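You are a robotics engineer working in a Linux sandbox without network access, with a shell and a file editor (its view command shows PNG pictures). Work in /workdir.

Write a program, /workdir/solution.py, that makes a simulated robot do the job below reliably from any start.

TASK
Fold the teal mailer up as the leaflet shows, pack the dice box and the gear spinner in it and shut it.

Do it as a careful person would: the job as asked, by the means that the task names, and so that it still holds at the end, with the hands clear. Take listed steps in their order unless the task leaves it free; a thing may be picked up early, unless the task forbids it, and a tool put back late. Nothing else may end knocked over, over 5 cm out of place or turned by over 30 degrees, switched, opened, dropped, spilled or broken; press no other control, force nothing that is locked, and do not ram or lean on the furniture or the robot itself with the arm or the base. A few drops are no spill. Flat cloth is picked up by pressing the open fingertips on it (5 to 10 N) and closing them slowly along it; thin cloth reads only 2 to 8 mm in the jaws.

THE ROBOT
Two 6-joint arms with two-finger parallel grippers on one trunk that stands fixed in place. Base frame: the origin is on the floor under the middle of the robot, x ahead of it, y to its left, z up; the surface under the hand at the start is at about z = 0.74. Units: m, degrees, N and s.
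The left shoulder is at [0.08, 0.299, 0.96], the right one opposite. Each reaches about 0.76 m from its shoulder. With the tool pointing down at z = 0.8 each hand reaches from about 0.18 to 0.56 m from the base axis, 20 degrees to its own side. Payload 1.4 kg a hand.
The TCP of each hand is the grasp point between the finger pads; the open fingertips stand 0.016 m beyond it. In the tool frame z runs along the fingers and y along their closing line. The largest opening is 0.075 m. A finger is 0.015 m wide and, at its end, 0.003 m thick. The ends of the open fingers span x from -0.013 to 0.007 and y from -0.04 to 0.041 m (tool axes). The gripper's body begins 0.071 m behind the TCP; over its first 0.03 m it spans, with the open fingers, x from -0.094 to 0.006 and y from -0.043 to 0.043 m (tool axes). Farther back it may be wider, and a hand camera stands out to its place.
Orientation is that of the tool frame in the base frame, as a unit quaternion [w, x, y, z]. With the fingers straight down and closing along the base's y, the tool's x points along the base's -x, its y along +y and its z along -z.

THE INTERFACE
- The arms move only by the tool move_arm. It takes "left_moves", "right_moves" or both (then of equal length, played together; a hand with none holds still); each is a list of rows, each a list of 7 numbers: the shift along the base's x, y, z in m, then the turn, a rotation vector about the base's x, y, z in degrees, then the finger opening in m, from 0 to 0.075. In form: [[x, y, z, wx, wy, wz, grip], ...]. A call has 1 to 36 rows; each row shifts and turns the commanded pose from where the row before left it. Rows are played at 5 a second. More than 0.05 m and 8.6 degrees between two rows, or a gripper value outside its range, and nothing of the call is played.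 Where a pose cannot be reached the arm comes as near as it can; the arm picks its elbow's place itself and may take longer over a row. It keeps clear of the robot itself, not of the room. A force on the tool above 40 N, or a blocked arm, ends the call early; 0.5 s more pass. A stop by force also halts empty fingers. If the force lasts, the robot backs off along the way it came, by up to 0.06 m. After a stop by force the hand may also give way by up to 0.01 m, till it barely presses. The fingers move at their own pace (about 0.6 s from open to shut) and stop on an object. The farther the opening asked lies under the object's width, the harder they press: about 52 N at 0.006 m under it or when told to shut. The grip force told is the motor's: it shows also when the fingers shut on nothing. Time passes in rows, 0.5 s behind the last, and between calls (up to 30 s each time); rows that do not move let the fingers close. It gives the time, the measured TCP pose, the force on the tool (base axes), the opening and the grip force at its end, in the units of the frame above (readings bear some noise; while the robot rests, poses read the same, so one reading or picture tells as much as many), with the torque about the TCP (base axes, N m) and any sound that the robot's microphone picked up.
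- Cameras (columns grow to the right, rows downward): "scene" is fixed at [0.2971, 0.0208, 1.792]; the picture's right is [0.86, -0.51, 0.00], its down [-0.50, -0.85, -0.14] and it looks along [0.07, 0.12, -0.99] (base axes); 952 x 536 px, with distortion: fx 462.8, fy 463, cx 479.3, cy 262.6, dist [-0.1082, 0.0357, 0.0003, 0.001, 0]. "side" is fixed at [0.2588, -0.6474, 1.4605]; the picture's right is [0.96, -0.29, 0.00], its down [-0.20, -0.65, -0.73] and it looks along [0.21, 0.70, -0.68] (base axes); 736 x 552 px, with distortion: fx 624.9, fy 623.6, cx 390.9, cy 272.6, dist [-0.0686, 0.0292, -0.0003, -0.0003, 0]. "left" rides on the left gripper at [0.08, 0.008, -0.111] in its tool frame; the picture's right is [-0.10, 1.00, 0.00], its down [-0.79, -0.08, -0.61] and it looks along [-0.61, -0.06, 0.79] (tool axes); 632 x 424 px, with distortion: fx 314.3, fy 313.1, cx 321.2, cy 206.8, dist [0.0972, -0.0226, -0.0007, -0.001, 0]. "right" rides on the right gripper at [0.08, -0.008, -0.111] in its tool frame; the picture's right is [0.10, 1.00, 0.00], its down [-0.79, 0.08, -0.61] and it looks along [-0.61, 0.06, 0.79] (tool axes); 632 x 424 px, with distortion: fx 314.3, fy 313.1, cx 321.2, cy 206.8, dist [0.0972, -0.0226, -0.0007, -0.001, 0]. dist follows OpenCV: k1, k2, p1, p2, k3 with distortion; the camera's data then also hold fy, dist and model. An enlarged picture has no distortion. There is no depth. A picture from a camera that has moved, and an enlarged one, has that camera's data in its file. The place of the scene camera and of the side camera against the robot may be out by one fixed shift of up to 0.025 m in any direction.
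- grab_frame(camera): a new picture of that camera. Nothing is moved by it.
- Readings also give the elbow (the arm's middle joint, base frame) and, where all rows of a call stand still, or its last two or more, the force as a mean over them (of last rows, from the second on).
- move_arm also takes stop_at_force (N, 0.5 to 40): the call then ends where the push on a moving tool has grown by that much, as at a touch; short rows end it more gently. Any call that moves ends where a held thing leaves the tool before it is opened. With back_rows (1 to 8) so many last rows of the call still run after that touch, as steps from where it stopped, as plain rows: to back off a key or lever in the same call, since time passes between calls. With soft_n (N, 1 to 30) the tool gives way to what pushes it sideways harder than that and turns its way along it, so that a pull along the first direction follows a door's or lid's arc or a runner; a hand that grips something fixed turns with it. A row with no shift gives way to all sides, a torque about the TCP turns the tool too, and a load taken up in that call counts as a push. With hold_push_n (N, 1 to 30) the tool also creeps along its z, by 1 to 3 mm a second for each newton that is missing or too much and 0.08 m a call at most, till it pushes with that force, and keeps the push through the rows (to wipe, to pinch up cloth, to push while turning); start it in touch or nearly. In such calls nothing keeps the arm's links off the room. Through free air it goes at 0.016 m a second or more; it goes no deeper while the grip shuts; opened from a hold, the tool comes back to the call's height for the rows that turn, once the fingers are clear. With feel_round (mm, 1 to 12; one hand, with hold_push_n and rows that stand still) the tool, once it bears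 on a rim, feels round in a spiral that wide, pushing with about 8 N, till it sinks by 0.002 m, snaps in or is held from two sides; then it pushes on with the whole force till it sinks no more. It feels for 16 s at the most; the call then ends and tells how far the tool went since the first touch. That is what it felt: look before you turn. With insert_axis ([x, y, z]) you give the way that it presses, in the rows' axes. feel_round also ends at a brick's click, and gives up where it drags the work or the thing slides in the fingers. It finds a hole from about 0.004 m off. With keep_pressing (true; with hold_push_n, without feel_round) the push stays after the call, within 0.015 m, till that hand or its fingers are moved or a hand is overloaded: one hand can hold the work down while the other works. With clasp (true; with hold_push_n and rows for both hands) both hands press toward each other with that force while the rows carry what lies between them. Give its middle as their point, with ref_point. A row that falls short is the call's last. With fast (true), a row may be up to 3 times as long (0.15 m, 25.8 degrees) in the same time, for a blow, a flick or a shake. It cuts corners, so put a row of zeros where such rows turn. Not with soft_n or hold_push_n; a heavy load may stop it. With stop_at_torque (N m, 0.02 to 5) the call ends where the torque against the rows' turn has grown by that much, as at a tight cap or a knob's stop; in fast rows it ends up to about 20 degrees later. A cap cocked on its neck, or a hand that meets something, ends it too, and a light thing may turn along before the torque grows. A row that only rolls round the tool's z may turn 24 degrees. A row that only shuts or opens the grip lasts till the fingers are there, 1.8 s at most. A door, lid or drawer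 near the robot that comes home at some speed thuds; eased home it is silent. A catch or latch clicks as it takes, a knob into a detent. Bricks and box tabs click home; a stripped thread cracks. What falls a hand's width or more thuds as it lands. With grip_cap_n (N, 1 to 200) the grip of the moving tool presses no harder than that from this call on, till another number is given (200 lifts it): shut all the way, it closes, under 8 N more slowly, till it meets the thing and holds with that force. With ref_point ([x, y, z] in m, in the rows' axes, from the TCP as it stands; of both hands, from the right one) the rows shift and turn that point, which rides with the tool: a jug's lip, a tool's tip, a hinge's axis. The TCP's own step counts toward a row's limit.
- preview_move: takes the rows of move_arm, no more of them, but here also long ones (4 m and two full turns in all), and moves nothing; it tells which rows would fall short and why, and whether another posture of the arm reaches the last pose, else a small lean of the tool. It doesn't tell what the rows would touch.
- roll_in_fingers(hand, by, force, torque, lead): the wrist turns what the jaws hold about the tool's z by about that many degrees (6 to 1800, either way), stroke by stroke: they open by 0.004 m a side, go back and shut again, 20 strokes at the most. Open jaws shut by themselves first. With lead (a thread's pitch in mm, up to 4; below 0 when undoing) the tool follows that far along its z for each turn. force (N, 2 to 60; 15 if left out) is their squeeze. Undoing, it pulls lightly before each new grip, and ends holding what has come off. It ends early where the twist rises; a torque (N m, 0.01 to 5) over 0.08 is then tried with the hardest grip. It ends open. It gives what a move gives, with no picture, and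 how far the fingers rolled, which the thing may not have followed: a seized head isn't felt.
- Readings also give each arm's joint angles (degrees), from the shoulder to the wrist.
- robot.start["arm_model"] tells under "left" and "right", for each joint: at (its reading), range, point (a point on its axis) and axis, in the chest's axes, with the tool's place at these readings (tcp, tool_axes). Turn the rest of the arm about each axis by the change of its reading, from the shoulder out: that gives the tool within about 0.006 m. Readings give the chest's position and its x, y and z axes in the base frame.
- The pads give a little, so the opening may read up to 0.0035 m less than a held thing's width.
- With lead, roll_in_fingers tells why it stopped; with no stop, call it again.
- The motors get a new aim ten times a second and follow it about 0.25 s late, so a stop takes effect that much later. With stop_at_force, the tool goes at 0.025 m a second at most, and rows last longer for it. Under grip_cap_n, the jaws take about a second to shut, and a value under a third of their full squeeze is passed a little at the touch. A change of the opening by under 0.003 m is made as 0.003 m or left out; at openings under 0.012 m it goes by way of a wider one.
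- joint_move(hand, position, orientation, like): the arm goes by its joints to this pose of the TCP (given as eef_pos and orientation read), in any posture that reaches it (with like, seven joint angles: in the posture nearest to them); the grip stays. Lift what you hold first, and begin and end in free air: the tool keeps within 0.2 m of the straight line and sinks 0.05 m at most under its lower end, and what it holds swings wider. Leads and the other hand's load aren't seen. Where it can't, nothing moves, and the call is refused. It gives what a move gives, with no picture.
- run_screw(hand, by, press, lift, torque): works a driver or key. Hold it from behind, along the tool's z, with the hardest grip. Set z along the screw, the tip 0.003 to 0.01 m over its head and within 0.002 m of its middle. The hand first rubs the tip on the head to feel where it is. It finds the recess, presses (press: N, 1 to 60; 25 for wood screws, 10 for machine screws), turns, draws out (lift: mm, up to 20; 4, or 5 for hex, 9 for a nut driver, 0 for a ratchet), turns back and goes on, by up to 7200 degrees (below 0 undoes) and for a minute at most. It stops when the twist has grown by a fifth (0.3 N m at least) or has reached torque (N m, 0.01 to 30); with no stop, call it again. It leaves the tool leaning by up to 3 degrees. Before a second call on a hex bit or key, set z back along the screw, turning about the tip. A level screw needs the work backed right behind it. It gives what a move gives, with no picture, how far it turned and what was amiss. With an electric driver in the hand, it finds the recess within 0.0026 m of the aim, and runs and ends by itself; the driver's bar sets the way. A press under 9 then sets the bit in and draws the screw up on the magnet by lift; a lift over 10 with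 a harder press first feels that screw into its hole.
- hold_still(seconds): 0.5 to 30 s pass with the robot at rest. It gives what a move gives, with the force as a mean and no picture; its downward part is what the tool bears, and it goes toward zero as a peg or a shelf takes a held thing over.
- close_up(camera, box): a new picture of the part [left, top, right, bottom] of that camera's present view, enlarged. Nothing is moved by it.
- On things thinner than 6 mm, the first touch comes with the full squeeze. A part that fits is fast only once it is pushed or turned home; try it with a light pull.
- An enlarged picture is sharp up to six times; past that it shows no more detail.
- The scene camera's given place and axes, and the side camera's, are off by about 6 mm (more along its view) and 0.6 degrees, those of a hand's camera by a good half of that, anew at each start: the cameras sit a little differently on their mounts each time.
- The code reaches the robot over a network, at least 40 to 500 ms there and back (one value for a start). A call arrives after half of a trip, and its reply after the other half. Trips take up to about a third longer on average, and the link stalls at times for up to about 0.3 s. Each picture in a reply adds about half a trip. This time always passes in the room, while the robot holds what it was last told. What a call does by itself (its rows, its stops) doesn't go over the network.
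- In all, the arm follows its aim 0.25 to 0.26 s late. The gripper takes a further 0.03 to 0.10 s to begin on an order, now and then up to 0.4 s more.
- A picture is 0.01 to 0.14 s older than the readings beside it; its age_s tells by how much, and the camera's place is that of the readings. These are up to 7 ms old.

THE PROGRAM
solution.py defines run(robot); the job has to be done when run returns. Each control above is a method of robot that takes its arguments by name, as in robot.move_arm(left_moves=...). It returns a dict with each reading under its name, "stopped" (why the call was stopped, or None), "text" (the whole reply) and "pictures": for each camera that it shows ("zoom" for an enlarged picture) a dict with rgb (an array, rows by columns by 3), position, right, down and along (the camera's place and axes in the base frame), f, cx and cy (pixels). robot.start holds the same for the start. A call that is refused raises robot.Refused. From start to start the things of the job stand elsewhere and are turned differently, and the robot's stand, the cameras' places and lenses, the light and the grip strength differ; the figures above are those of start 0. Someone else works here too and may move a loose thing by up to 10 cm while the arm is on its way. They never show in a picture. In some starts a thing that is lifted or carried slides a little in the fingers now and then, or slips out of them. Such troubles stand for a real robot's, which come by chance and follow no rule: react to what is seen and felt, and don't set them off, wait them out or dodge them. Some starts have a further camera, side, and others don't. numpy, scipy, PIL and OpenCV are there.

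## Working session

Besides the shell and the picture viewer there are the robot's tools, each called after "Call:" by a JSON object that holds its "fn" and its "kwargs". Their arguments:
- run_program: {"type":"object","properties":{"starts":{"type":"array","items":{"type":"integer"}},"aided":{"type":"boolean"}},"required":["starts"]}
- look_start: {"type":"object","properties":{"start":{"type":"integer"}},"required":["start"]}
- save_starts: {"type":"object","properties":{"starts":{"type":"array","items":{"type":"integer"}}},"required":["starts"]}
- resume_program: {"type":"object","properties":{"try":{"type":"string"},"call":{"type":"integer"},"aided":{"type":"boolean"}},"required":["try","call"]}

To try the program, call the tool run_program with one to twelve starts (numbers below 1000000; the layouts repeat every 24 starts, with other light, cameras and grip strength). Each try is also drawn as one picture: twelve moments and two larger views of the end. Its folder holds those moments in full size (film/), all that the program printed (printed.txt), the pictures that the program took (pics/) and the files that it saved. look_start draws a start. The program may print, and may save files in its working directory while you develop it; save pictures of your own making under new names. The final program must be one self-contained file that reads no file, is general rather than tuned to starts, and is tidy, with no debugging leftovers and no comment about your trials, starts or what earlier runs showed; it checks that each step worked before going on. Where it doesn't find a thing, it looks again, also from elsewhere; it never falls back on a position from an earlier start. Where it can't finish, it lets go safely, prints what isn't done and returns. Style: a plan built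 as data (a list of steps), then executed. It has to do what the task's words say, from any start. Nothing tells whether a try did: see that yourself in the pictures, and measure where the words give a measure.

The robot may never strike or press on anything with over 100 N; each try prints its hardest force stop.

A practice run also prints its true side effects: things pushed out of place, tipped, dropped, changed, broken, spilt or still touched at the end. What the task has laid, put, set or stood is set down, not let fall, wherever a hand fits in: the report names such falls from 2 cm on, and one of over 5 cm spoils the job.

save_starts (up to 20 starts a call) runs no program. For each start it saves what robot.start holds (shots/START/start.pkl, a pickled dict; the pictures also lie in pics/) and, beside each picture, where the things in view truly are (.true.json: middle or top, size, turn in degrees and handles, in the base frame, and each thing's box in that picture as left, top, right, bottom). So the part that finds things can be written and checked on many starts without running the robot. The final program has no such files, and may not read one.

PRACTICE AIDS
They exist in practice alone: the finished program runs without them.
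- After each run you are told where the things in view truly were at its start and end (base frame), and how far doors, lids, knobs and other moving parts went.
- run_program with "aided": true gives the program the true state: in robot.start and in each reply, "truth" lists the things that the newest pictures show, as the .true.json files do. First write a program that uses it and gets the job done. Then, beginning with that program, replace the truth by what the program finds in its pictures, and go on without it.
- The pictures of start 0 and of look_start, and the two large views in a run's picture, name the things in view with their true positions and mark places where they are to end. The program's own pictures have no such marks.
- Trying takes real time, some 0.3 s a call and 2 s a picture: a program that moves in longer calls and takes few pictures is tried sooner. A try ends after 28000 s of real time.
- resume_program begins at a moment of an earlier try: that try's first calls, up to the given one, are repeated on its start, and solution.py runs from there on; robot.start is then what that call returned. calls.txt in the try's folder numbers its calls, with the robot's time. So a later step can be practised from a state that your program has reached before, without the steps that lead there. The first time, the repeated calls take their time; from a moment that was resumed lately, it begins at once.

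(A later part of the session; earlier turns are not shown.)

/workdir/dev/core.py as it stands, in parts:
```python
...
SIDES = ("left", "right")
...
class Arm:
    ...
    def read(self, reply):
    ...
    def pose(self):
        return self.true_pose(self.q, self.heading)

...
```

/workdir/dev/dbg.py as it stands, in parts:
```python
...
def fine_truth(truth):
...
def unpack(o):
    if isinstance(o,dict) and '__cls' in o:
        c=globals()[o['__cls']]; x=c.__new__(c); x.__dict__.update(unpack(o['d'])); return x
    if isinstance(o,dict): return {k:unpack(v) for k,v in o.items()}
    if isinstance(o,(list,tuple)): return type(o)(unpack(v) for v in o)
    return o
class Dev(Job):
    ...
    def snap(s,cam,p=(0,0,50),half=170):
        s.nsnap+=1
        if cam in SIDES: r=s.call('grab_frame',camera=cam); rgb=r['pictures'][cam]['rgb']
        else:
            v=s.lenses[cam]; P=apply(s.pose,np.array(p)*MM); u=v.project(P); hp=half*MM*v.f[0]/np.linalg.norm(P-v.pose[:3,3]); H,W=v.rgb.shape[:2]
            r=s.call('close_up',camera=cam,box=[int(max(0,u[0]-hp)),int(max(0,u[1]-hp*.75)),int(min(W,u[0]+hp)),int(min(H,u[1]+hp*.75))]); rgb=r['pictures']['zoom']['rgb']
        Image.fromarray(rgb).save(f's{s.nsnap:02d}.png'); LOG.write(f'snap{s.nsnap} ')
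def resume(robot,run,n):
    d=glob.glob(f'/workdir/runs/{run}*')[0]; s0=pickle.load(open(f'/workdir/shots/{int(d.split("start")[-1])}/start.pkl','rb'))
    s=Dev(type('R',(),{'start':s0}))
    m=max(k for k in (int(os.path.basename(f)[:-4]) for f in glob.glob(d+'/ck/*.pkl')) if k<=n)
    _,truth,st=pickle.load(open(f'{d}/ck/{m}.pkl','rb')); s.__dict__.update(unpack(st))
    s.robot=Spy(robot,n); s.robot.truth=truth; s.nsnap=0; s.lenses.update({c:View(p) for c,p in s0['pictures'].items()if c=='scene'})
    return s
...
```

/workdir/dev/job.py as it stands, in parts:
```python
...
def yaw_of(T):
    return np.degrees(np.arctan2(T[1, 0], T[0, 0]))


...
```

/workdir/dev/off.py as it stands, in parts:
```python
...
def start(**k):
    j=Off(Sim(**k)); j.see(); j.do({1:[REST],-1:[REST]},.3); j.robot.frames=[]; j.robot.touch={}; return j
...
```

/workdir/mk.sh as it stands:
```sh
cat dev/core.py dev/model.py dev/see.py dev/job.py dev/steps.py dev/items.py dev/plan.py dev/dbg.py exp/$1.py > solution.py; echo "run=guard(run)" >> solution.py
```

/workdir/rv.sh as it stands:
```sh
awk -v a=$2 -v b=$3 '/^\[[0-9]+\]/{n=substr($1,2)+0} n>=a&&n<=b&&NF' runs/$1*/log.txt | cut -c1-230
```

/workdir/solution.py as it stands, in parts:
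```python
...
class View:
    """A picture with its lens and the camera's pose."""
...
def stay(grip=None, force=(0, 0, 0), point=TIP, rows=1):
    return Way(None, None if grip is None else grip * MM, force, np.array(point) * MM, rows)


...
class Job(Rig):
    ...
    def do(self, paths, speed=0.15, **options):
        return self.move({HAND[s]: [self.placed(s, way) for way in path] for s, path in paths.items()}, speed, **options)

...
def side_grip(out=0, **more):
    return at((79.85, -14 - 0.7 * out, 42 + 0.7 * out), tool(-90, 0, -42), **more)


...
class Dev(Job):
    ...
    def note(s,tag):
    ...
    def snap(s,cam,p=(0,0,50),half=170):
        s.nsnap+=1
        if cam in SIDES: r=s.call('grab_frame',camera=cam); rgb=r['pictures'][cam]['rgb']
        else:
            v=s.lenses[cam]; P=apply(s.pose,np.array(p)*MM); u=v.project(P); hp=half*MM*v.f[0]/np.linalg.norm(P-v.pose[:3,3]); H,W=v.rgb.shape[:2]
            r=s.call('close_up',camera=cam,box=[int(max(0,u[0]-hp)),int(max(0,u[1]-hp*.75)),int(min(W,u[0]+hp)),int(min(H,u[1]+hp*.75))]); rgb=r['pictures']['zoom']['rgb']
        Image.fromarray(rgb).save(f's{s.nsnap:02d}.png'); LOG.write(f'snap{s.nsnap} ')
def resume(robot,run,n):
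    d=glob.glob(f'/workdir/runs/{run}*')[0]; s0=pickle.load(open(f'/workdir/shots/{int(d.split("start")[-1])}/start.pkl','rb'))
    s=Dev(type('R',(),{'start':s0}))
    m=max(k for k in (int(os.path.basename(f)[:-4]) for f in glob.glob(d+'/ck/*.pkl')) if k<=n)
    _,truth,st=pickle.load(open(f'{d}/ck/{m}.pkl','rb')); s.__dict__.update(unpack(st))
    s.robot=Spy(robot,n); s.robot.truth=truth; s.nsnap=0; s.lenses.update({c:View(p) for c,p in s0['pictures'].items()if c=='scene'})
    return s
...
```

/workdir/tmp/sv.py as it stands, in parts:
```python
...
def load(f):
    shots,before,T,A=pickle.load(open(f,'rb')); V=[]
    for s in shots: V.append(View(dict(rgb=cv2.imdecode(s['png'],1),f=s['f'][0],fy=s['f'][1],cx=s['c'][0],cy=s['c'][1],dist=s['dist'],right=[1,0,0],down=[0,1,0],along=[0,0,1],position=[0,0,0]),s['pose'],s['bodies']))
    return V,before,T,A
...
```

```bash
cd /workdir && sh rv.sh 054 378 540
```

```text
[378] 597s SEE 422,2,-87 front=88 back=88 lfe=92 lbe=88 rbe=89 ro=90 rt=89(+3) ri=90(-3)
[378] == tip the left wall up
   !! 382 move_arm  the left forearm leant on something, up to 8 N
[387] 618s SEE 426,-7,-89 li=8
[387] == fold the left wall up and roll it in
[390] 628s side held: li=8 front=90 | d-9,30,1[(1, 1)] R(70,-3,52) F(0,-2,17) w9 L(202,-19,56) F(0,-1,1) w74
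[392] 630s table at 1.2:  | d-9,30,1[(2, 1)] L(192,-24,27) F(-1,-1,5) w74
[393] 632s under [205.4 -20.4   1.4]: li=9 lo=2 | d-9,30,1[(2, 1)] L(176,-20,27) F(-1,2,3) w74
[394] 634s up: rt=92 lt=1 ri=89 lo=56 lw=-1 | d-8,31,0[(3, 2)] L(92,0,71) F(-3,-4,1) w75
64>63 f2.0 r55; 77>80 f2.1 r55; 94>82 f1.8 r53; 96>83 f3.6 r54; 97>85 f5.4 r55; 99>88 f7.3 r55; 102>90 f8.0 r55; 104>93 f8.0 r54; 
[403] 645s stop: ri=88 lfe=96 lo=91 lbe=96 | d4,35,-2[(3, 1)] R(79,-1,52) F(3,-2,19) w9 L(51,7,82) F(-11,-2,0) w75
[404] 648s rest: lid=-10 | d4,35,-1[(1, 0)] L(147,-11,137) F(1,0,-1) w74
[406] 652s again: lt=9 li=18 lbe=94 | d3,35,-1[(1, 0)] L(94,-13,74) F(-2,-2,1) w74
[407] 653s bent: lt=43 li=27 | d3,35,-1 L(74,-13,53) F(-2,-2,3) w75
[408] 654s rolled175: lt=68 li=24 | d3,35,-1 L(64,-15,47) F(0,0,1) w59
[409] 655s rolled193: lt=69 | d3,35,-1 L(63,-16,50) F(-8,-6,14) w56
[410] 656s rolled213: li=23 | d4,35,-1 L(61,-15,56) F(-7,-8,16) w46
[411] 657s rolled230: lfe=103 lt=70 li=22 lbe=103 | d4,35,-1 L(63,-14,58) F(-6,-10,20) w39
[412] 659s rolled245: lfe=112 lt=71 lbe=112 | d5,36,-2 L(66,-13,58) F(-4,-9,24) w31
[413] 660s rolled260: lfe=114 lt=74 li=19 lbe=114 | d5,36,-2 L(71,-13,58) F(-2,-10,23) w21
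[414] 662s shut: lfe=97 lo=63 lt=90 lbe=94 | d7,39,-3 L(86,-21,22) F(-3,-5,6) w0
[415] 665s slid: lo=52 lt=94 lbe=92 | d7,39,-3 L(94,-30,2) F(-1,-1,14) w0
[416] 669s side: rt=93 lfe=96 li=11 | d12,42,-4[(1, 0)] R(84,2,52) F(3,0,16) w9
[421] 675s SEE 445,-18,-103 lfe=95(-4) lbe=92 lo=51(+24) lt=52(+39) li=11(+86) ri=88(+3)
[421] == fold the left wall up and roll it in
[424] 690s side held: rt=91 ri=89 lt=52 back=89 lo=51 | d3,0,1[(1, 0)] R(81,-17,40) F(1,-4,16) w9 L(202,-20,58) F(0,-2,1) w75
[426] 691s table at 1.0:  | d3,0,1 L(192,-22,27) F(-1,-2,6) w75
[427] 693s under [202.7 -21.1   1.4]:  | d3,0,1 L(174,-21,27) F(-2,1,0) w75
[428] 695s up: lt=59 lo=69 | d3,0,1 L(83,1,77) F(0,0,2) w75
75>81 f2.0 r53; 95>90 f1.1 r53; 104>92 f1.9 r52; 104>94 f3.6 r53; 104>95 f5.1 r53; 104>96 f6.4 r53; 104>99 f7.6 r54; 104>100 f8.0 r54; 
[437] 707s stop: lt=53 rt=93 ri=88 lo=90 lbe=95 | d9,3,-1[(1, 0)] R(85,-16,39) F(2,-2,18) w9 L(46,4,81) F(-9,0,0) w75
[438] 709s rest: lt=52 | d8,4,-1 L(146,-10,138) F(0,-2,-1) w75
[440] 713s again: lt=61 lo=68 | d9,3,-1 L(90,-14,70) F(0,2,0) w75
[441] 715s bent: lt=84 li=16 lo=71 | d9,3,-1 L(75,-15,47) F(0,-1,3) w75
[442] 716s rolled175: li=21 lt=87 lo=76 | d9,3,-1 L(62,-13,48) F(0,2,1) w59
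   !! 443 move_arm stopped in row 3 (left hand): the held thing left the tool; the commanded pose is now the measured one stopped in row 3 (left hand): the held thing left the tool; the commanded pose is now the measured one
[444] 718s rolled193: li=37 lt=76 lo=77 lbe=97 | d9,6,-1 L(61,-9,48) F(0,1,0) w55
[445] 720s rolled213: lfe=92 li=67 lt=67 lo=85 lbe=92 | d9,6,-1 L(64,-8,36) F(0,-2,2) w48
[446] 721s rolled230: lfe=89 lo=88 li=70 lt=87 lbe=89 | d9,6,-1 L(70,-11,25) F(0,-2,1) w38
[447] 722s rolled245: li=72 lt=92 | d9,6,-1 L(72,-11,23) F(1,-1,3) w29
[448] 723s rolled260: li=85 lt=82 | d7,6,-1 R(83,-15,39) F(1,-1,15) w9
[449] 725s shut: li=108 lo=90 lt=73 | d7,6,-1 L(76,-11,21) F(-1,-4,4) w8
   !! 450 move_arm  heard: click
[450] 728s slid: li=99 lt=81 | d7,6,-1 L(76,-12,12) F(0,0,12) w9
[451] 732s side:  | d7,6,-1
[458] 739s SEE 441,-25,-107 lfe=90 lo=90 lt=81(+11) li=98
[458] == draw the mailer nearer
[462] 752s carried: rt=91 | d1,6,0
[466] 754s SEE 419,-1,-90 
[466] 754s item at -455 -3:  | d0,0,0
[466] == pack the gear spinner
[469] 760s gear spinner moved 6.1 0.0 grasp -157 -22:  | d0,0,0
[473] 769s above:  | d2,2,-2 L(18,13,91) F(-2,-3,-1) w51
[475] 772s down:  | d3,5,-1[(2, 2)] L(16,15,14) F(-1,-2,4) w51
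[477] 779s packed:  | d0,13,0 L(-2,-1,96) F(0,0,-1) w0
[481] 781s SEE 432,-1,-90 
[483] 781s item at -32 1:  | d0,0,0
[483] 781s item at 457 -21:  | d0,0,0
[483] == pack the dice box
[486] 786s dice box moved 1.7 -0.2 grasp 179 -22:  | d0,0,0
[490] 796s above:  | d0,0,0 R(22,1,87) F(3,-3,-1) w45
[492] 799s down:  | d2,3,2 R(24,2,7) F(-1,-2,3) w45
[494] 802s packed:  | d1,4,2 R(22,6,105) F(1,1,-1) w50
[498] 805s SEE 436,-2,-88 
[500] 805s item at 22 -3:  | d0,0,0
[500] == fold the right wing
[502] 813s side held:  | d3,2,0 L(77,-15,41) F(1,1,12) w9
[504] 819s gripped: rw=20 lid=-11 | d3,2,-1[(1, 0)] R(99,55,119) F(1,0,0) w2
[505] 823s twisted: rw=112 | d3,2,-1[(1, 0)] R(63,40,122) F(4,-3,0) w2
[506] 826s let go: rw=56 | d3,2,-1 R(106,11,168) F(-2,2,1) w35
[507] 829s behind:  | d3,2,-1 R(108,59,116) F(-1,-5,0) w40
[508] 832s round: rw=168 back=90 | d3,2,-1[(1, 0)] R(34,60,114) F(1,-2,1) w12
[510] 837s flat: rw=172 | d3,2,-1
[511] 841s wing: lid=-9 | d3,2,-1
[516] 847s SEE 438,-5,-89 rw=100 rt=91(-32)
[516] == fold the left wing
[518] 857s side held: rw=100 | d-19,47,3[(1, 0)] R(65,-1,58) F(0,-3,20) w2
[520] 862s gripped:  | d-19,47,3[(1, 0)] L(97,55,121) F(-1,-1,-1) w0
[521] 866s twisted:  | d-19,48,3[(1, 0)] L(60,35,123) F(-3,-2,1) w0
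[522] 870s let go:  | d-19,48,3[(1, 0)] L(107,8,169) F(1,0,1) w35
[523] 873s behind:  | d-19,48,3[(1, 0)] L(109,57,119) F(0,-3,1) w40
[524] 875s round:  | d-18,48,3[(1, 0)] L(29,59,121) F(-1,1,1) w14
[526] 880s flat:  | d-18,49,3[(1, 0)] L(31,60,121) F(1,0,0) w0
[527] 885s wing:  | d-18,49,3[(1, 0)]
[532] 890s SEE 463,7,-96 lw=-1(+146) rt=91(-34)
[532] == fold the left wing
[534] 901s side held:  | d-17,39,8 R(101,-51,4) F(0,0,6) w0 L(225,-137,297) F(0,1,-1) w74
[536] 906s gripped:  | d-17,38,8 L(98,53,120) F(0,-2,0) w0
[537] 911s twisted:  | d-17,38,8 L(61,37,124) F(-1,-3,0) w0
[538] 914s let go:  | d-17,38,8 L(105,7,167) F(0,2,0) w35
CRASH Trouble('the left hand cannot reach [0.5   0.156 0.869]') [('run', 1723), ('go', 1708), ('carry_out', 1606), ('fold_wing', 1299), ('flatten_wing', 1233), ('do', 820), ('move', 453), ('rows', 370)]
```

```bash
cd /workdir && cat tmp/ck.py; python3 tmp/ck.py 054 386 391 right; python3 tmp/ck.py 054 515 519 right; ls runs/054_start0 | head -30; ls runs/054_start0/film; sed -n 385,392p runs/054_start0/calls.txt | cut -c1-300
```

```text
import sys
exec(open('/workdir/tmp/ds.py').read())
d=glob.glob(f'/workdir/runs/{sys.argv[1]}*')[0]
for n in range(int(sys.argv[2]),int(sys.argv[3])+1):
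    _,truth,st=pickle.load(open(f'{d}/ck/{n}.pkl','rb')); st=unpack(st); a=st['arms'][sys.argv[4]]
    print(n,[l.split()[3] for l in open(d+'/calls.txt') if l.startswith(f'{n} ')],(a.pose[:3,3]*1000).round(1),(gap(a.pose,a.true_pose(a.goal,a.heading))*[1e3,1e3,1e3,57,57,57]).round(1),round(a.width*1000,1),a.force.round(0))
386 ['close_up'] [ 349.2 -256.8 1046.7] [ 2.8 -1.3  0.1 -0.1  0.1  0.1] 75.1 [-1.  0. -1.]
387 ['close_up'] [ 349.2 -256.8 1046.7] [ 2.8 -1.3  0.1 -0.1  0.1  0.1] 75.1 [-1.  0. -1.]
388 ['move_arm'] [ 349.2 -256.8 1046.7] [ 2.8 -1.3  0.1 -0.1  0.1  0.1] 75.1 [-0.  1. -1.]
389 ['move_arm'] [364.3 -88.7 830.6] [ 0.8 -1.4 -1.   0.2  0.5  0.1] 35.1 [-0.  0.  1.]
390 ['move_arm'] [412.7 -77.1 803.3] [10.7  9.6 10.1  1.9 -1.9  0.4] 9.0 [-2. -0. 17.]
391 ['move_arm'] [412.7 -77.1 803.3] [10.7  9.6 10.1  1.9 -1.9  0.4] 9.0 [-1.  0. 16.]
515 ['close_up'] [ 348.4 -256.4 1044.5] [ 2.  -1.  -2.1  0.   0.3  0.1] 75.1 [-1.  2. -2.]
516 ['close_up'] [ 348.4 -256.4 1044.5] [ 2.  -1.  -2.1  0.   0.3  0.1] 75.1 [-1.  2. -2.]
517 ['move_arm'] [375.4 -86.4 830.5] [ 0.4 -0.4 -1.1 -0.2  0.4 -0.3] 35.1 [-2. -2.  1.]
518 ['move_arm'] [425.5 -70.9 808.1] [11.9 14.3 14.9  2.7 -3.   0.8] 1.7 [-3.  0. 20.]
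519 ['move_arm'] [425.6 -71.1 808.2] [12.  14.  15.   2.7 -3.   0.7] 1.7 [-1.  1. 18.]
calls.txt
ck
film
film.png
log.txt
pics
printed.txt
see0248.pkl
see0256.pkl
see0286.pkl
see0315.pkl
see0324.pkl
see0333.pkl
see0378.pkl
see0387.pkl
see0421.pkl
see0458.pkl
see0466.pkl
see0481.pkl
see0498.pkl
see0516.pkl
see0532.pkl
solution.py
00_113s.png
01_140s.png
02_178s.png
03_214s.png
04_267s.png
05_320s.png
06_402s.png
07_474s.png
08_588s.png
09_690s.png
10_807s.png
11_914s.png
385 618.0 s close_up
386 618.2 s close_up
387 618.3 s close_up
388 622.2 s move_arm
389 624.8 s move_arm
390 628.0 s move_arm
391 628.8 s move_arm
392 630.0 s move_arm
```

```bash
cd /workdir && cat tmp/ds.py; cat > tmp/tp.py <<'E'
import sys
exec(open('/workdir/tmp/ds.py').read())
d=glob.glob(f'/workdir/runs/{sys.argv[1]}*')[0]
for n in range(int(sys.argv[2]),int(sys.argv[3])+1):
    _,truth,st=pickle.load(open(f'{d}/ck/{n}.pkl','rb')); st=unpack(st); T=fine_truth(truth)
    print(n,[l.split()[1:4:2] for l in open(d+'/calls.txt') if l.startswith(f'{n} ')],None if T is None else ((T[:2,3]*1000).round(1),round(yaw_of(T),1)),[(st['arms'][h].pose[:3,3]*1000).round(0) for h in SIDES])
E
python3 tmp/tp.py 054 384 391; python3 tmp/tp.py 054 515 519;python3 tmp/tp.py 054 414 421; cat runs/054_start0/printed.txt | tail -5
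```

```text
import glob,pickle,os,json,re,time
__name__='offline'
for f in('core','model','see','job','steps','dbg'): exec(compile(open(f'/workdir/dev/{f}.py').read(),f,'exec'))
def pic(f):
    p=json.load(open(f)); p['rgb']=np.array(Image.open(f[:-5]+'.png').convert('RGB')); return p
def hand_bodies(T,w):
    B=[]
    for s in(1,-1): B.append(apply(T,np.array([(x,s*(w/2+u),z) for x,z,o in((7,18,5),(-9,18,5),(8,-15,11),(-40,-15,11),(9,-60,34),(-94,-68,34)) for u in(-2,o)])*MM))
    return B+[apply(T,np.array([(x,y,z) for x in(9,-96) for y in(-62,62) for z in(-55,-100)])*MM)]
def old(run):
    d=glob.glob(f'/workdir/runs/{run}*')[0]; calls=[int(l.split()[0]) for l in open(d+'/calls.txt') if 'grab_frame' in l or 'close_up' in l]
    fs=sorted(f for f in glob.glob(d+'/pics/*.json') if 'true' not in f); calls=calls[-len(fs):]
    for i in range(len(fs)-3):
        if 'left' in fs[i] and 'scene' in fs[i+3] and os.path.exists(f'{d}/ck/{calls[i+3]+4}.pkl') or 'left' in fs[i] and 'scene' in fs[i+3]:
            n=calls[i+3]
            try: _,truth,st=pickle.load(open(f'{d}/ck/{n}.pkl','rb'))
            except: continue
            st=unpack(st); T=fine_truth(truth)
            if T is None: continue
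            V=[]
            for h,f in zip(SIDES,fs[i:]):
                v=View(pic(f)); a=st['arms'][h]; v.pose=a.pose@a.mount; v.hide(hand_bodies(a.pose,a.width/MM)); V.append(v)
            yield n,V,View(pic(fs[i+3])),st['D']@T,{c:st['known'].get(c,0) for c in CREASES}
def draw(views,pose,angles,path='/workdir/tmp/a.png',h=420):
    ims=[]
    for v in views:
        im=(v.rgb*(0.6+0.4*v.free[...,None])).astype('u1')[...,::-1].copy(); P,uv,n,k,sc=visible_rims(v,panel_stack(pose,angles)); m=teal_ends(v,uv,n,3)/sc
        lo=np.maximum(uv.min(0)-25,0).astype(int); hi=np.minimum(uv.max(0)+25,im.shape[1::-1]).astype(int); z=min(h/(hi-lo)[1],1.4*h/(hi-lo)[0])
        im=cv2.resize(im[lo[1]:hi[1],lo[0]:hi[0]],None,fx=z,fy=z); im=cv2.copyMakeBorder(im,0,h+2-im.shape[0],0,4,0)
        for p,e in zip((uv-lo+.5)*z-.5,m): cv2.circle(im,tuple((p*16).astype(int)),20,(0,255,255) if abs(e)<1.2 else (0,0,255),-1,cv2.LINE_AA,4)
        ims.append(im)
    out=np.hstack(ims); cv2.imwrite(path,out); return out
HANDSP=[1e-3]*3+[np.radians(.15)]*3
384 [['618.0', 'move_arm']] (array([432.8,  -3.4]), np.float64(-89.1)) [array([ 347.,  257., 1045.]), array([ 349., -257., 1047.])]
385 [['618.0', 'close_up']] (array([432.8,  -3.4]), np.float64(-89.1)) [array([ 347.,  257., 1045.]), array([ 349., -257., 1047.])]
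386 [['618.2', 'close_up']] (array([432.8,  -3.4]), np.float64(-89.1)) [array([ 347.,  257., 1045.]), array([ 349., -257., 1047.])]
387 [['618.3', 'close_up']] (array([432.8,  -3.4]), np.float64(-89.1)) [array([ 347.,  257., 1045.]), array([ 349., -257., 1047.])]
388 [['622.2', 'move_arm']] (array([432.7,  -3.3]), np.float64(-88.8)) [array([399., 206., 807.]), array([ 349., -257., 1047.])]
389 [['624.8', 'move_arm']] (array([432.6,  -3.5]), np.float64(-88.9)) [array([399., 206., 807.]), array([364., -89., 831.])]
390 [['628.0', 'move_arm']] (array([462.2,   6. ]), np.float64(-87.9)) [array([400., 206., 808.]), array([413., -77., 803.])]
391 [['628.8', 'move_arm']] (array([462.2,   6. ]), np.float64(-87.9)) [array([398., 196., 789.]), array([413., -77., 803.])]
515 [['847.5', 'close_up']] (array([444. ,  -1.7]), np.float64(-88.8)) [array([ 346.,  257., 1046.]), array([ 348., -256., 1044.])]
516 [['847.6', 'close_up']] (array([444. ,  -1.7]), np.float64(-88.8)) [array([ 346.,  257., 1046.]), array([ 348., -256., 1044.])]
517 [['853.5', 'move_arm']] (array([444.4,  -2. ]), np.float64(-88.9)) [array([ 347.,  256., 1046.]), array([375., -86., 831.])]
518 [['856.7', 'move_arm']] (array([490.7,  18. ]), np.float64(-85.8)) [array([ 347.,  256., 1046.]), array([426., -71., 808.])]
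519 [['859.1', 'move_arm']] (array([490.8,  18. ]), np.float64(-85.7)) [array([486., 136., 900.]), array([426., -71., 808.])]
414 [['661.7', 'move_arm']] (array([472.4, -10.3]), np.float64(-92.3)) [array([397.,  79., 777.]), array([416., -87., 804.])]
415 [['664.9', 'move_arm']] (array([472.4, -10.3]), np.float64(-92.3)) [array([388.,  86., 757.]), array([416., -87., 803.])]
416 [['668.9', 'move_arm']] (array([474.7, -15. ]), np.float64(-92.7)) [array([371., 234., 884.]), array([418., -91., 803.])]
417 [['672.7', 'move_arm']] (array([451.3, -15. ]), np.float64(-102.9)) [array([371., 234., 884.]), array([ 378., -248.,  886.])]
418 [['674.7', 'move_arm']] (array([451.3, -14.9]), np.float64(-102.9)) [array([ 347.,  257., 1047.]), array([ 348., -254., 1049.])]
419 [['674.8', 'close_up']] (array([451.3, -14.9]), np.float64(-102.9)) [array([ 347.,  257., 1047.]), array([ 348., -254., 1049.])]
420 [['675.0', 'close_up']] (array([451.3, -14.9]), np.float64(-102.9)) [array([ 347.,  257., 1047.]), array([ 348., -254., 1049.])]
421 [['675.1', 'close_up']] (array([451.3, -14.9]), np.float64(-102.9)) [array([ 347.,  257., 1047.]), array([ 348., -254., 1049.])]
```

```bash
cd /workdir && cat mont.py; cat > exp/h1.py <<'E'
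def run(robot):
    j=resume(robot,'054',389)
    j.snap('side',(60,-20,60),130)
    for out in (45,35,25,15,8,0):
        j.do({1:[side_grip(out)]},0.1); j.note(f'out{out}')
        if out in(35,0): j.snap('side',(60,-20,60),130)
    j.do({1:[stay(rows=2), stay(0, rows=5)]}); j.note('shut')
    j.do({1:[stay(force=(0, 0, -13), rows=2)]}); j.note('press')
    j.snap('side',(60,-20,60),130)
E
sh mk.sh h1; python3 -m py_compile solution.py
```

```text
import sys,glob,cv2,numpy as np
d=sorted(glob.glob('runs/*'))[-1] if len(sys.argv)<2 or sys.argv[1]=='-' else glob.glob('runs/'+sys.argv[1]+'*')[0]
fs=sorted(glob.glob(d+'/s[0-9]*.png'))
if len(sys.argv)>2: fs=[f for f in fs if int(f.split('/s')[-1][:-4]) in eval(sys.argv[2])]
if not fs: print(d); sys.exit()
n=len(fs); cols=1 if n==1 else 2 if n<=4 else 3 if n<=9 else 4; w={1:800,2:640,3:500,4:400}[cols]; h=w*3//4
ims=[]
for f in fs:
    im=cv2.imread(f); H,W=im.shape[:2]
    if W>H*4/3: x=int((W-H*4/3)/2); im=im[:,x:W-x]
    im=cv2.resize(im,(w,h),interpolation=cv2.INTER_AREA); im=(255*(im/255.)**0.8).astype('u1'); cv2.putText(im,f.split('/')[-1][:-4],(5,20),0,0.7,(0,0,255),2); ims.append(im)
while len(ims)%cols: ims.append(ims[0]*0)
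cv2.imwrite('tmp/a.png',np.vstack([np.hstack(ims[i:i+cols]) for i in range(0,len(ims),cols)])); print(d)
```

Call:
{"fn": "resume_program", "kwargs": {"try": "054_start0", "call": 389, "aided": true}}

```text
start 0: the program ran to its end; ended at 625 s after 0 calls; force stops 0; side effects: none; picture: runs/055_start0/film.png
truly, at the start (base frame, m): teal mailer middle [0.44, 0.169, 0.741], turned -165.0 degrees; dice box middle [0.361, -0.267, 0.749], turned 139.0 degrees; teal mailer inside top [0.441, 0.165, 0.743], turned -165.0 degrees; gear spinner middle [0.288, 0.341, 0.748], turned 146.0 degrees; teal mailer front wall middle [0.419, 0.248, 0.741], turned to 0.0 degrees (shut 90.0, open 0.0); teal mailer right front ear middle [0.32, 0.221, 0.741], turned to -0.0 degrees (shut 90.0, open 0.0); teal mailer left front ear middle [0.518, 0.273, 0.741], turned to -0.0 degrees (shut 90.0, open 0.0); teal mailer right outer wall middle [0.33, 0.14, 0.741], turned to -0.0 degrees (shut 90.0, open 0.0); teal mailer right wall top middle [0.297, 0.132, 0.741], turned to -0.0 degrees (shut 90.0, open 0.0); teal mailer right lid wing middle [0.39, -0.012, 0.741], turned to 0.0 degrees (shut 90.0, open 0.0); teal mailer left outer wall middle [0.55, 0.198, 0.741], turned to -0.0 degrees (shut 90.0, open 0.0); teal mailer right inner wall middle [0.265, 0.123, 0.741], turned to -0.0 degrees (shut 90.0, open 0.0); teal mailer right back ear middle [0.361, 0.065, 0.741], turned to 0.0 degrees (shut 90.0, open 0.0); teal mailer back wall middle [0.461, 0.09, 0.741], turned to -0.0 degrees (shut 90.0, open 0.0); teal mailer left wall top middle [0.583, 0.207, 0.741], turned to -0.0 degrees (shut 90.0, open 0.0); teal mailer left inner wall middle [0.615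, 0.215, 0.741], turned to -0.0 degrees (shut 90.0, open 0.0)
truly, at the end (base frame, m): teal mailer middle [0.433, -0.003, 0.741], turned -89.0 degrees; dice box middle [0.42, -0.453, 0.749], turned 179.0 degrees; teal mailer inside top [0.437, -0.003, 0.743], turned -89.0 degrees; teal mailer right front ear middle [0.405, -0.084, 0.771], turned to 89.4 degrees (shut 90.0, open 0.0); teal mailer right wall top middle [0.434, -0.084, 0.803], turned to 89.3 degrees (shut 90.0, open 0.0); teal mailer left inner wall middle [0.429, 0.177, 0.746], turned to 8.1 degrees (shut 90.0, open 0.0); teal mailer right inner wall middle [0.434, -0.08, 0.773], turned to 90.1 degrees (shut 90.0, open 0.0); teal mailer right outer wall middle [0.434, -0.087, 0.772], turned to 89.5 degrees (shut 90.0, open 0.0); teal mailer left wall top middle [0.429, 0.144, 0.742], turned to 0.3 degrees (shut 90.0, open 0.0); teal mailer front wall middle [0.38, -0.005, 0.772], turned to 88.5 degrees (shut 90.0, open 0.0); teal mailer right back ear middle [0.464, -0.083, 0.771], turned to 89.4 degrees (shut 90.0, open 0.0); teal mailer left outer wall middle [0.43, 0.111, 0.742], turned to 0.1 degrees (shut 90.0, open 0.0); teal mailer right lid wing middle [0.497, -0.096, 0.852], turned to 5.5 degrees (shut 90.0, open 0.0); teal mailer left front ear middle [0.401, 0.075, 0.771], turned to 92.4 degrees (shut 90.0, open 0.0); teal mailer left back ear middle [0.461, 0.078, 0.771], turned to 87.5 degrees (shut 90.0, open 0.0); teal mailer left lid wing middle [0.495, 0.092, 0.851], turned to -1.2 degrees (shut 90.0, open 0.0)
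truly, parts that move: teal mailer front wall turns from 90 (shut) to 0 (open) degrees: 0 at the start, 0 to 142 on the way, 88.5 at the end; teal mailer right front ear turns from 90 (shut) to 0 (open) degrees: -0 at the start, -14.7 to 164.1 on the way, 89.4 at the end; teal mailer left front ear turns from 90 (shut) to 0 (open) degrees: -0 at the start, -14.7 to 170 on the way, 92.4 at the end; teal mailer right outer wall turns from 90 (shut) to 0 (open) degrees: -0 at the start, -0.3 to 100 on the way, 89.5 at the end; teal mailer right wall top turns from 90 (shut) to 0 (open) degrees: -0 at the start, -1.4 to 97 on the way, 89.3 at the end; teal mailer right lid wing turns from 90 (shut) to 0 (open) degrees: 0 at the start, 0 to 5.5 on the way, 5.5 at the end; teal mailer left outer wall turns from 90 (shut) to 0 (open) degrees: -0 at the start, -0.1 to 0.9 on the way, 0.1 at the end; teal mailer right inner wall turns from 90 (shut) to 0 (open) degrees: -0 at the start, -0.2 to 109.5 on the way, 90.1 at the end
```

```bash
cd /workdir && cat runs/055*/log.txt
```

```text
CRASH KeyError('side') [('run', 1724), ('snap', 1695)]
```

```bash
cd /workdir && python3 - <<'E'
s=open('dev/dbg.py').read()
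s=s.replace("for c,p in s0['pictures'].items()if c=='scene'})","for c,p in s0['pictures'].items()if c=='scene'}); s.robot.side=View(s0['pictures']['side']) if 'side' in s0['pictures'] else None")
s=s.replace("v=s.lenses[cam]; P=","v=s.lenses[cam] if cam in s.lenses else s.robot.__dict__.get('side') or View(s.robot.start['pictures'][cam]); P=")
open('dev/dbg.py','w').write(s)
E
sh mk.sh h1; python3 -m py_compile solution.py
```

```text
(no output)
```

Call:
{"fn": "resume_program", "kwargs": {"try": "054_start0", "call": 389, "aided": true}}

```text
start 0: the program ran to its end; ended at 634 s after 12 calls; force stops 0; side effects: order box right side is still touched; order box right inner is still touched; picture: runs/056_start0/film.png
truly, at the start (base frame, m): teal mailer middle [0.44, 0.169, 0.741], turned -165.0 degrees; dice box middle [0.361, -0.267, 0.749], turned 139.0 degrees; teal mailer inside top [0.441, 0.165, 0.743], turned -165.0 degrees; gear spinner middle [0.288, 0.341, 0.748], turned 146.0 degrees; teal mailer front wall middle [0.419, 0.248, 0.741], turned to 0.0 degrees (shut 90.0, open 0.0); teal mailer right front ear middle [0.32, 0.221, 0.741], turned to -0.0 degrees (shut 90.0, open 0.0); teal mailer left front ear middle [0.518, 0.273, 0.741], turned to -0.0 degrees (shut 90.0, open 0.0); teal mailer right outer wall middle [0.33, 0.14, 0.741], turned to -0.0 degrees (shut 90.0, open 0.0); teal mailer right wall top middle [0.297, 0.132, 0.741], turned to -0.0 degrees (shut 90.0, open 0.0); teal mailer right lid wing middle [0.39, -0.012, 0.741], turned to 0.0 degrees (shut 90.0, open 0.0); teal mailer left outer wall middle [0.55, 0.198, 0.741], turned to -0.0 degrees (shut 90.0, open 0.0); teal mailer right inner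 wall middle [0.265, 0.123, 0.741], turned to -0.0 degrees (shut 90.0, open 0.0); teal mailer right back ear middle [0.361, 0.065, 0.741], turned to 0.0 degrees (shut 90.0, open 0.0); teal mailer back wall middle [0.461, 0.09, 0.741], turned to -0.0 degrees (shut 90.0, open 0.0); teal mailer left wall top middle [0.583, 0.207, 0.741], turned to -0.0 degrees (shut 90.0, open 0.0); teal mailer left inner wall middle [0.615, 0.215, 0.741], turned to -0.0 degrees (shut 90.0, open 0.0)
truly, at the end (base frame, m): teal mailer middle [0.434, -0.006, 0.741], turned -88.0 degrees; dice box middle [0.42, -0.453, 0.749], turned 179.0 degrees; teal mailer inside top [0.438, -0.005, 0.743], turned -88.0 degrees; teal mailer right front ear middle [0.408, -0.087, 0.771], turned to 89.5 degrees (shut 90.0, open 0.0); teal mailer right wall top middle [0.438, -0.085, 0.803], turned to 89.0 degrees (shut 90.0, open 0.0); teal mailer right inner wall middle [0.437, -0.082, 0.773], turned to 91.5 degrees (shut 90.0, open 0.0); teal mailer right outer wall middle [0.438, -0.089, 0.772], turned to 90.0 degrees (shut 90.0, open 0.0); teal mailer right back ear middle [0.467, -0.084, 0.771], turned to 89.5 degrees (shut 90.0, open 0.0); teal mailer left inner wall middle [0.427, 0.175, 0.746], turned to 8.1 degrees (shut 90.0, open 0.0); teal mailer front wall middle [0.383, -0.008, 0.772], turned to 89.4 degrees (shut 90.0, open 0.0); teal mailer left wall top middle [0.429, 0.142, 0.742], turned to 0.3 degrees (shut 90.0, open 0.0); teal mailer right lid wing middle [0.499, -0.097, 0.852], turned to 5.5 degrees (shut 90.0, open 0.0); teal mailer back wall middle [0.487, -0.004, 0.772], turned to 88.3 degrees (shut 90.0, open 0.0); teal mailer left outer wall middle [0.43, 0.108, 0.742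], turned to 0.0 degrees (shut 90.0, open 0.0); teal mailer left front ear middle [0.402, 0.072, 0.771], turned to 92.4 degrees (shut 90.0, open 0.0); teal mailer lid middle [0.498, -0.003, 0.851], turned to -9.8 degrees (shut 90.0, open 0.0)
truly, parts that move: teal mailer front wall turns from 90 (shut) to 0 (open) degrees: 0 at the start, 0 to 89.4 on the way, 89.4 at the end; teal mailer right front ear turns from 90 (shut) to 0 (open) degrees: -0 at the start, -0 to 89.5 on the way, 89.5 at the end; teal mailer left front ear turns from 90 (shut) to 0 (open) degrees: -0 at the start, -0 to 92.4 on the way, 92.4 at the end; teal mailer right outer wall turns from 90 (shut) to 0 (open) degrees: -0 at the start, -0 to 90 on the way, 90 at the end; teal mailer right wall top turns from 90 (shut) to 0 (open) degrees: -0 at the start, -0 to 89.3 on the way, 89 at the end; teal mailer right lid wing turns from 90 (shut) to 0 (open) degrees: 0 at the start, 0 to 5.5 on the way, 5.5 at the end; teal mailer left outer wall turns from 90 (shut) to 0 (open) degrees: -0 at the start, -0 to 0.1 on the way, 0 at the end; teal mailer right inner wall turns from 90 (shut) to 0 (open) degrees: -0 at the start, -0 to 91.5 on the way, 91.5 at the end
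```

```bash
cd /workdir && d=$(python3 mont.py); cat $d/log.txt
```

```text
snap1 
[391] 626s out45: li=8 | d0,0,0 R(80,-48,71) F(1,-1,1) w35 L(202,-20,56) F(1,-1,1) w74

[392] 627s out35: front=89 | d-1,2,1 R(80,-38,65) F(1,-1,2) w35
snap2 
[394] 628s out25:  | d-1,2,1 R(80,-32,59) F(0,0,1) w35

[395] 629s out15:  | d-1,2,1 R(81,-25,52) F(1,-1,1) w35

[396] 630s out8: lid=-10 | d-1,2,1 R(80,-20,47) F(2,-2,1) w35

[397] 631s out0:  | d-1,2,1 R(80,-15,40) F(1,-2,1) w35
snap3 
[399] 633s shut: ri=92 | d2,2,1[(1, 0)]

[400] 634s press:  | d2,2,1 R(80,-18,38) F(-1,-2,12) w9
snap4 
```

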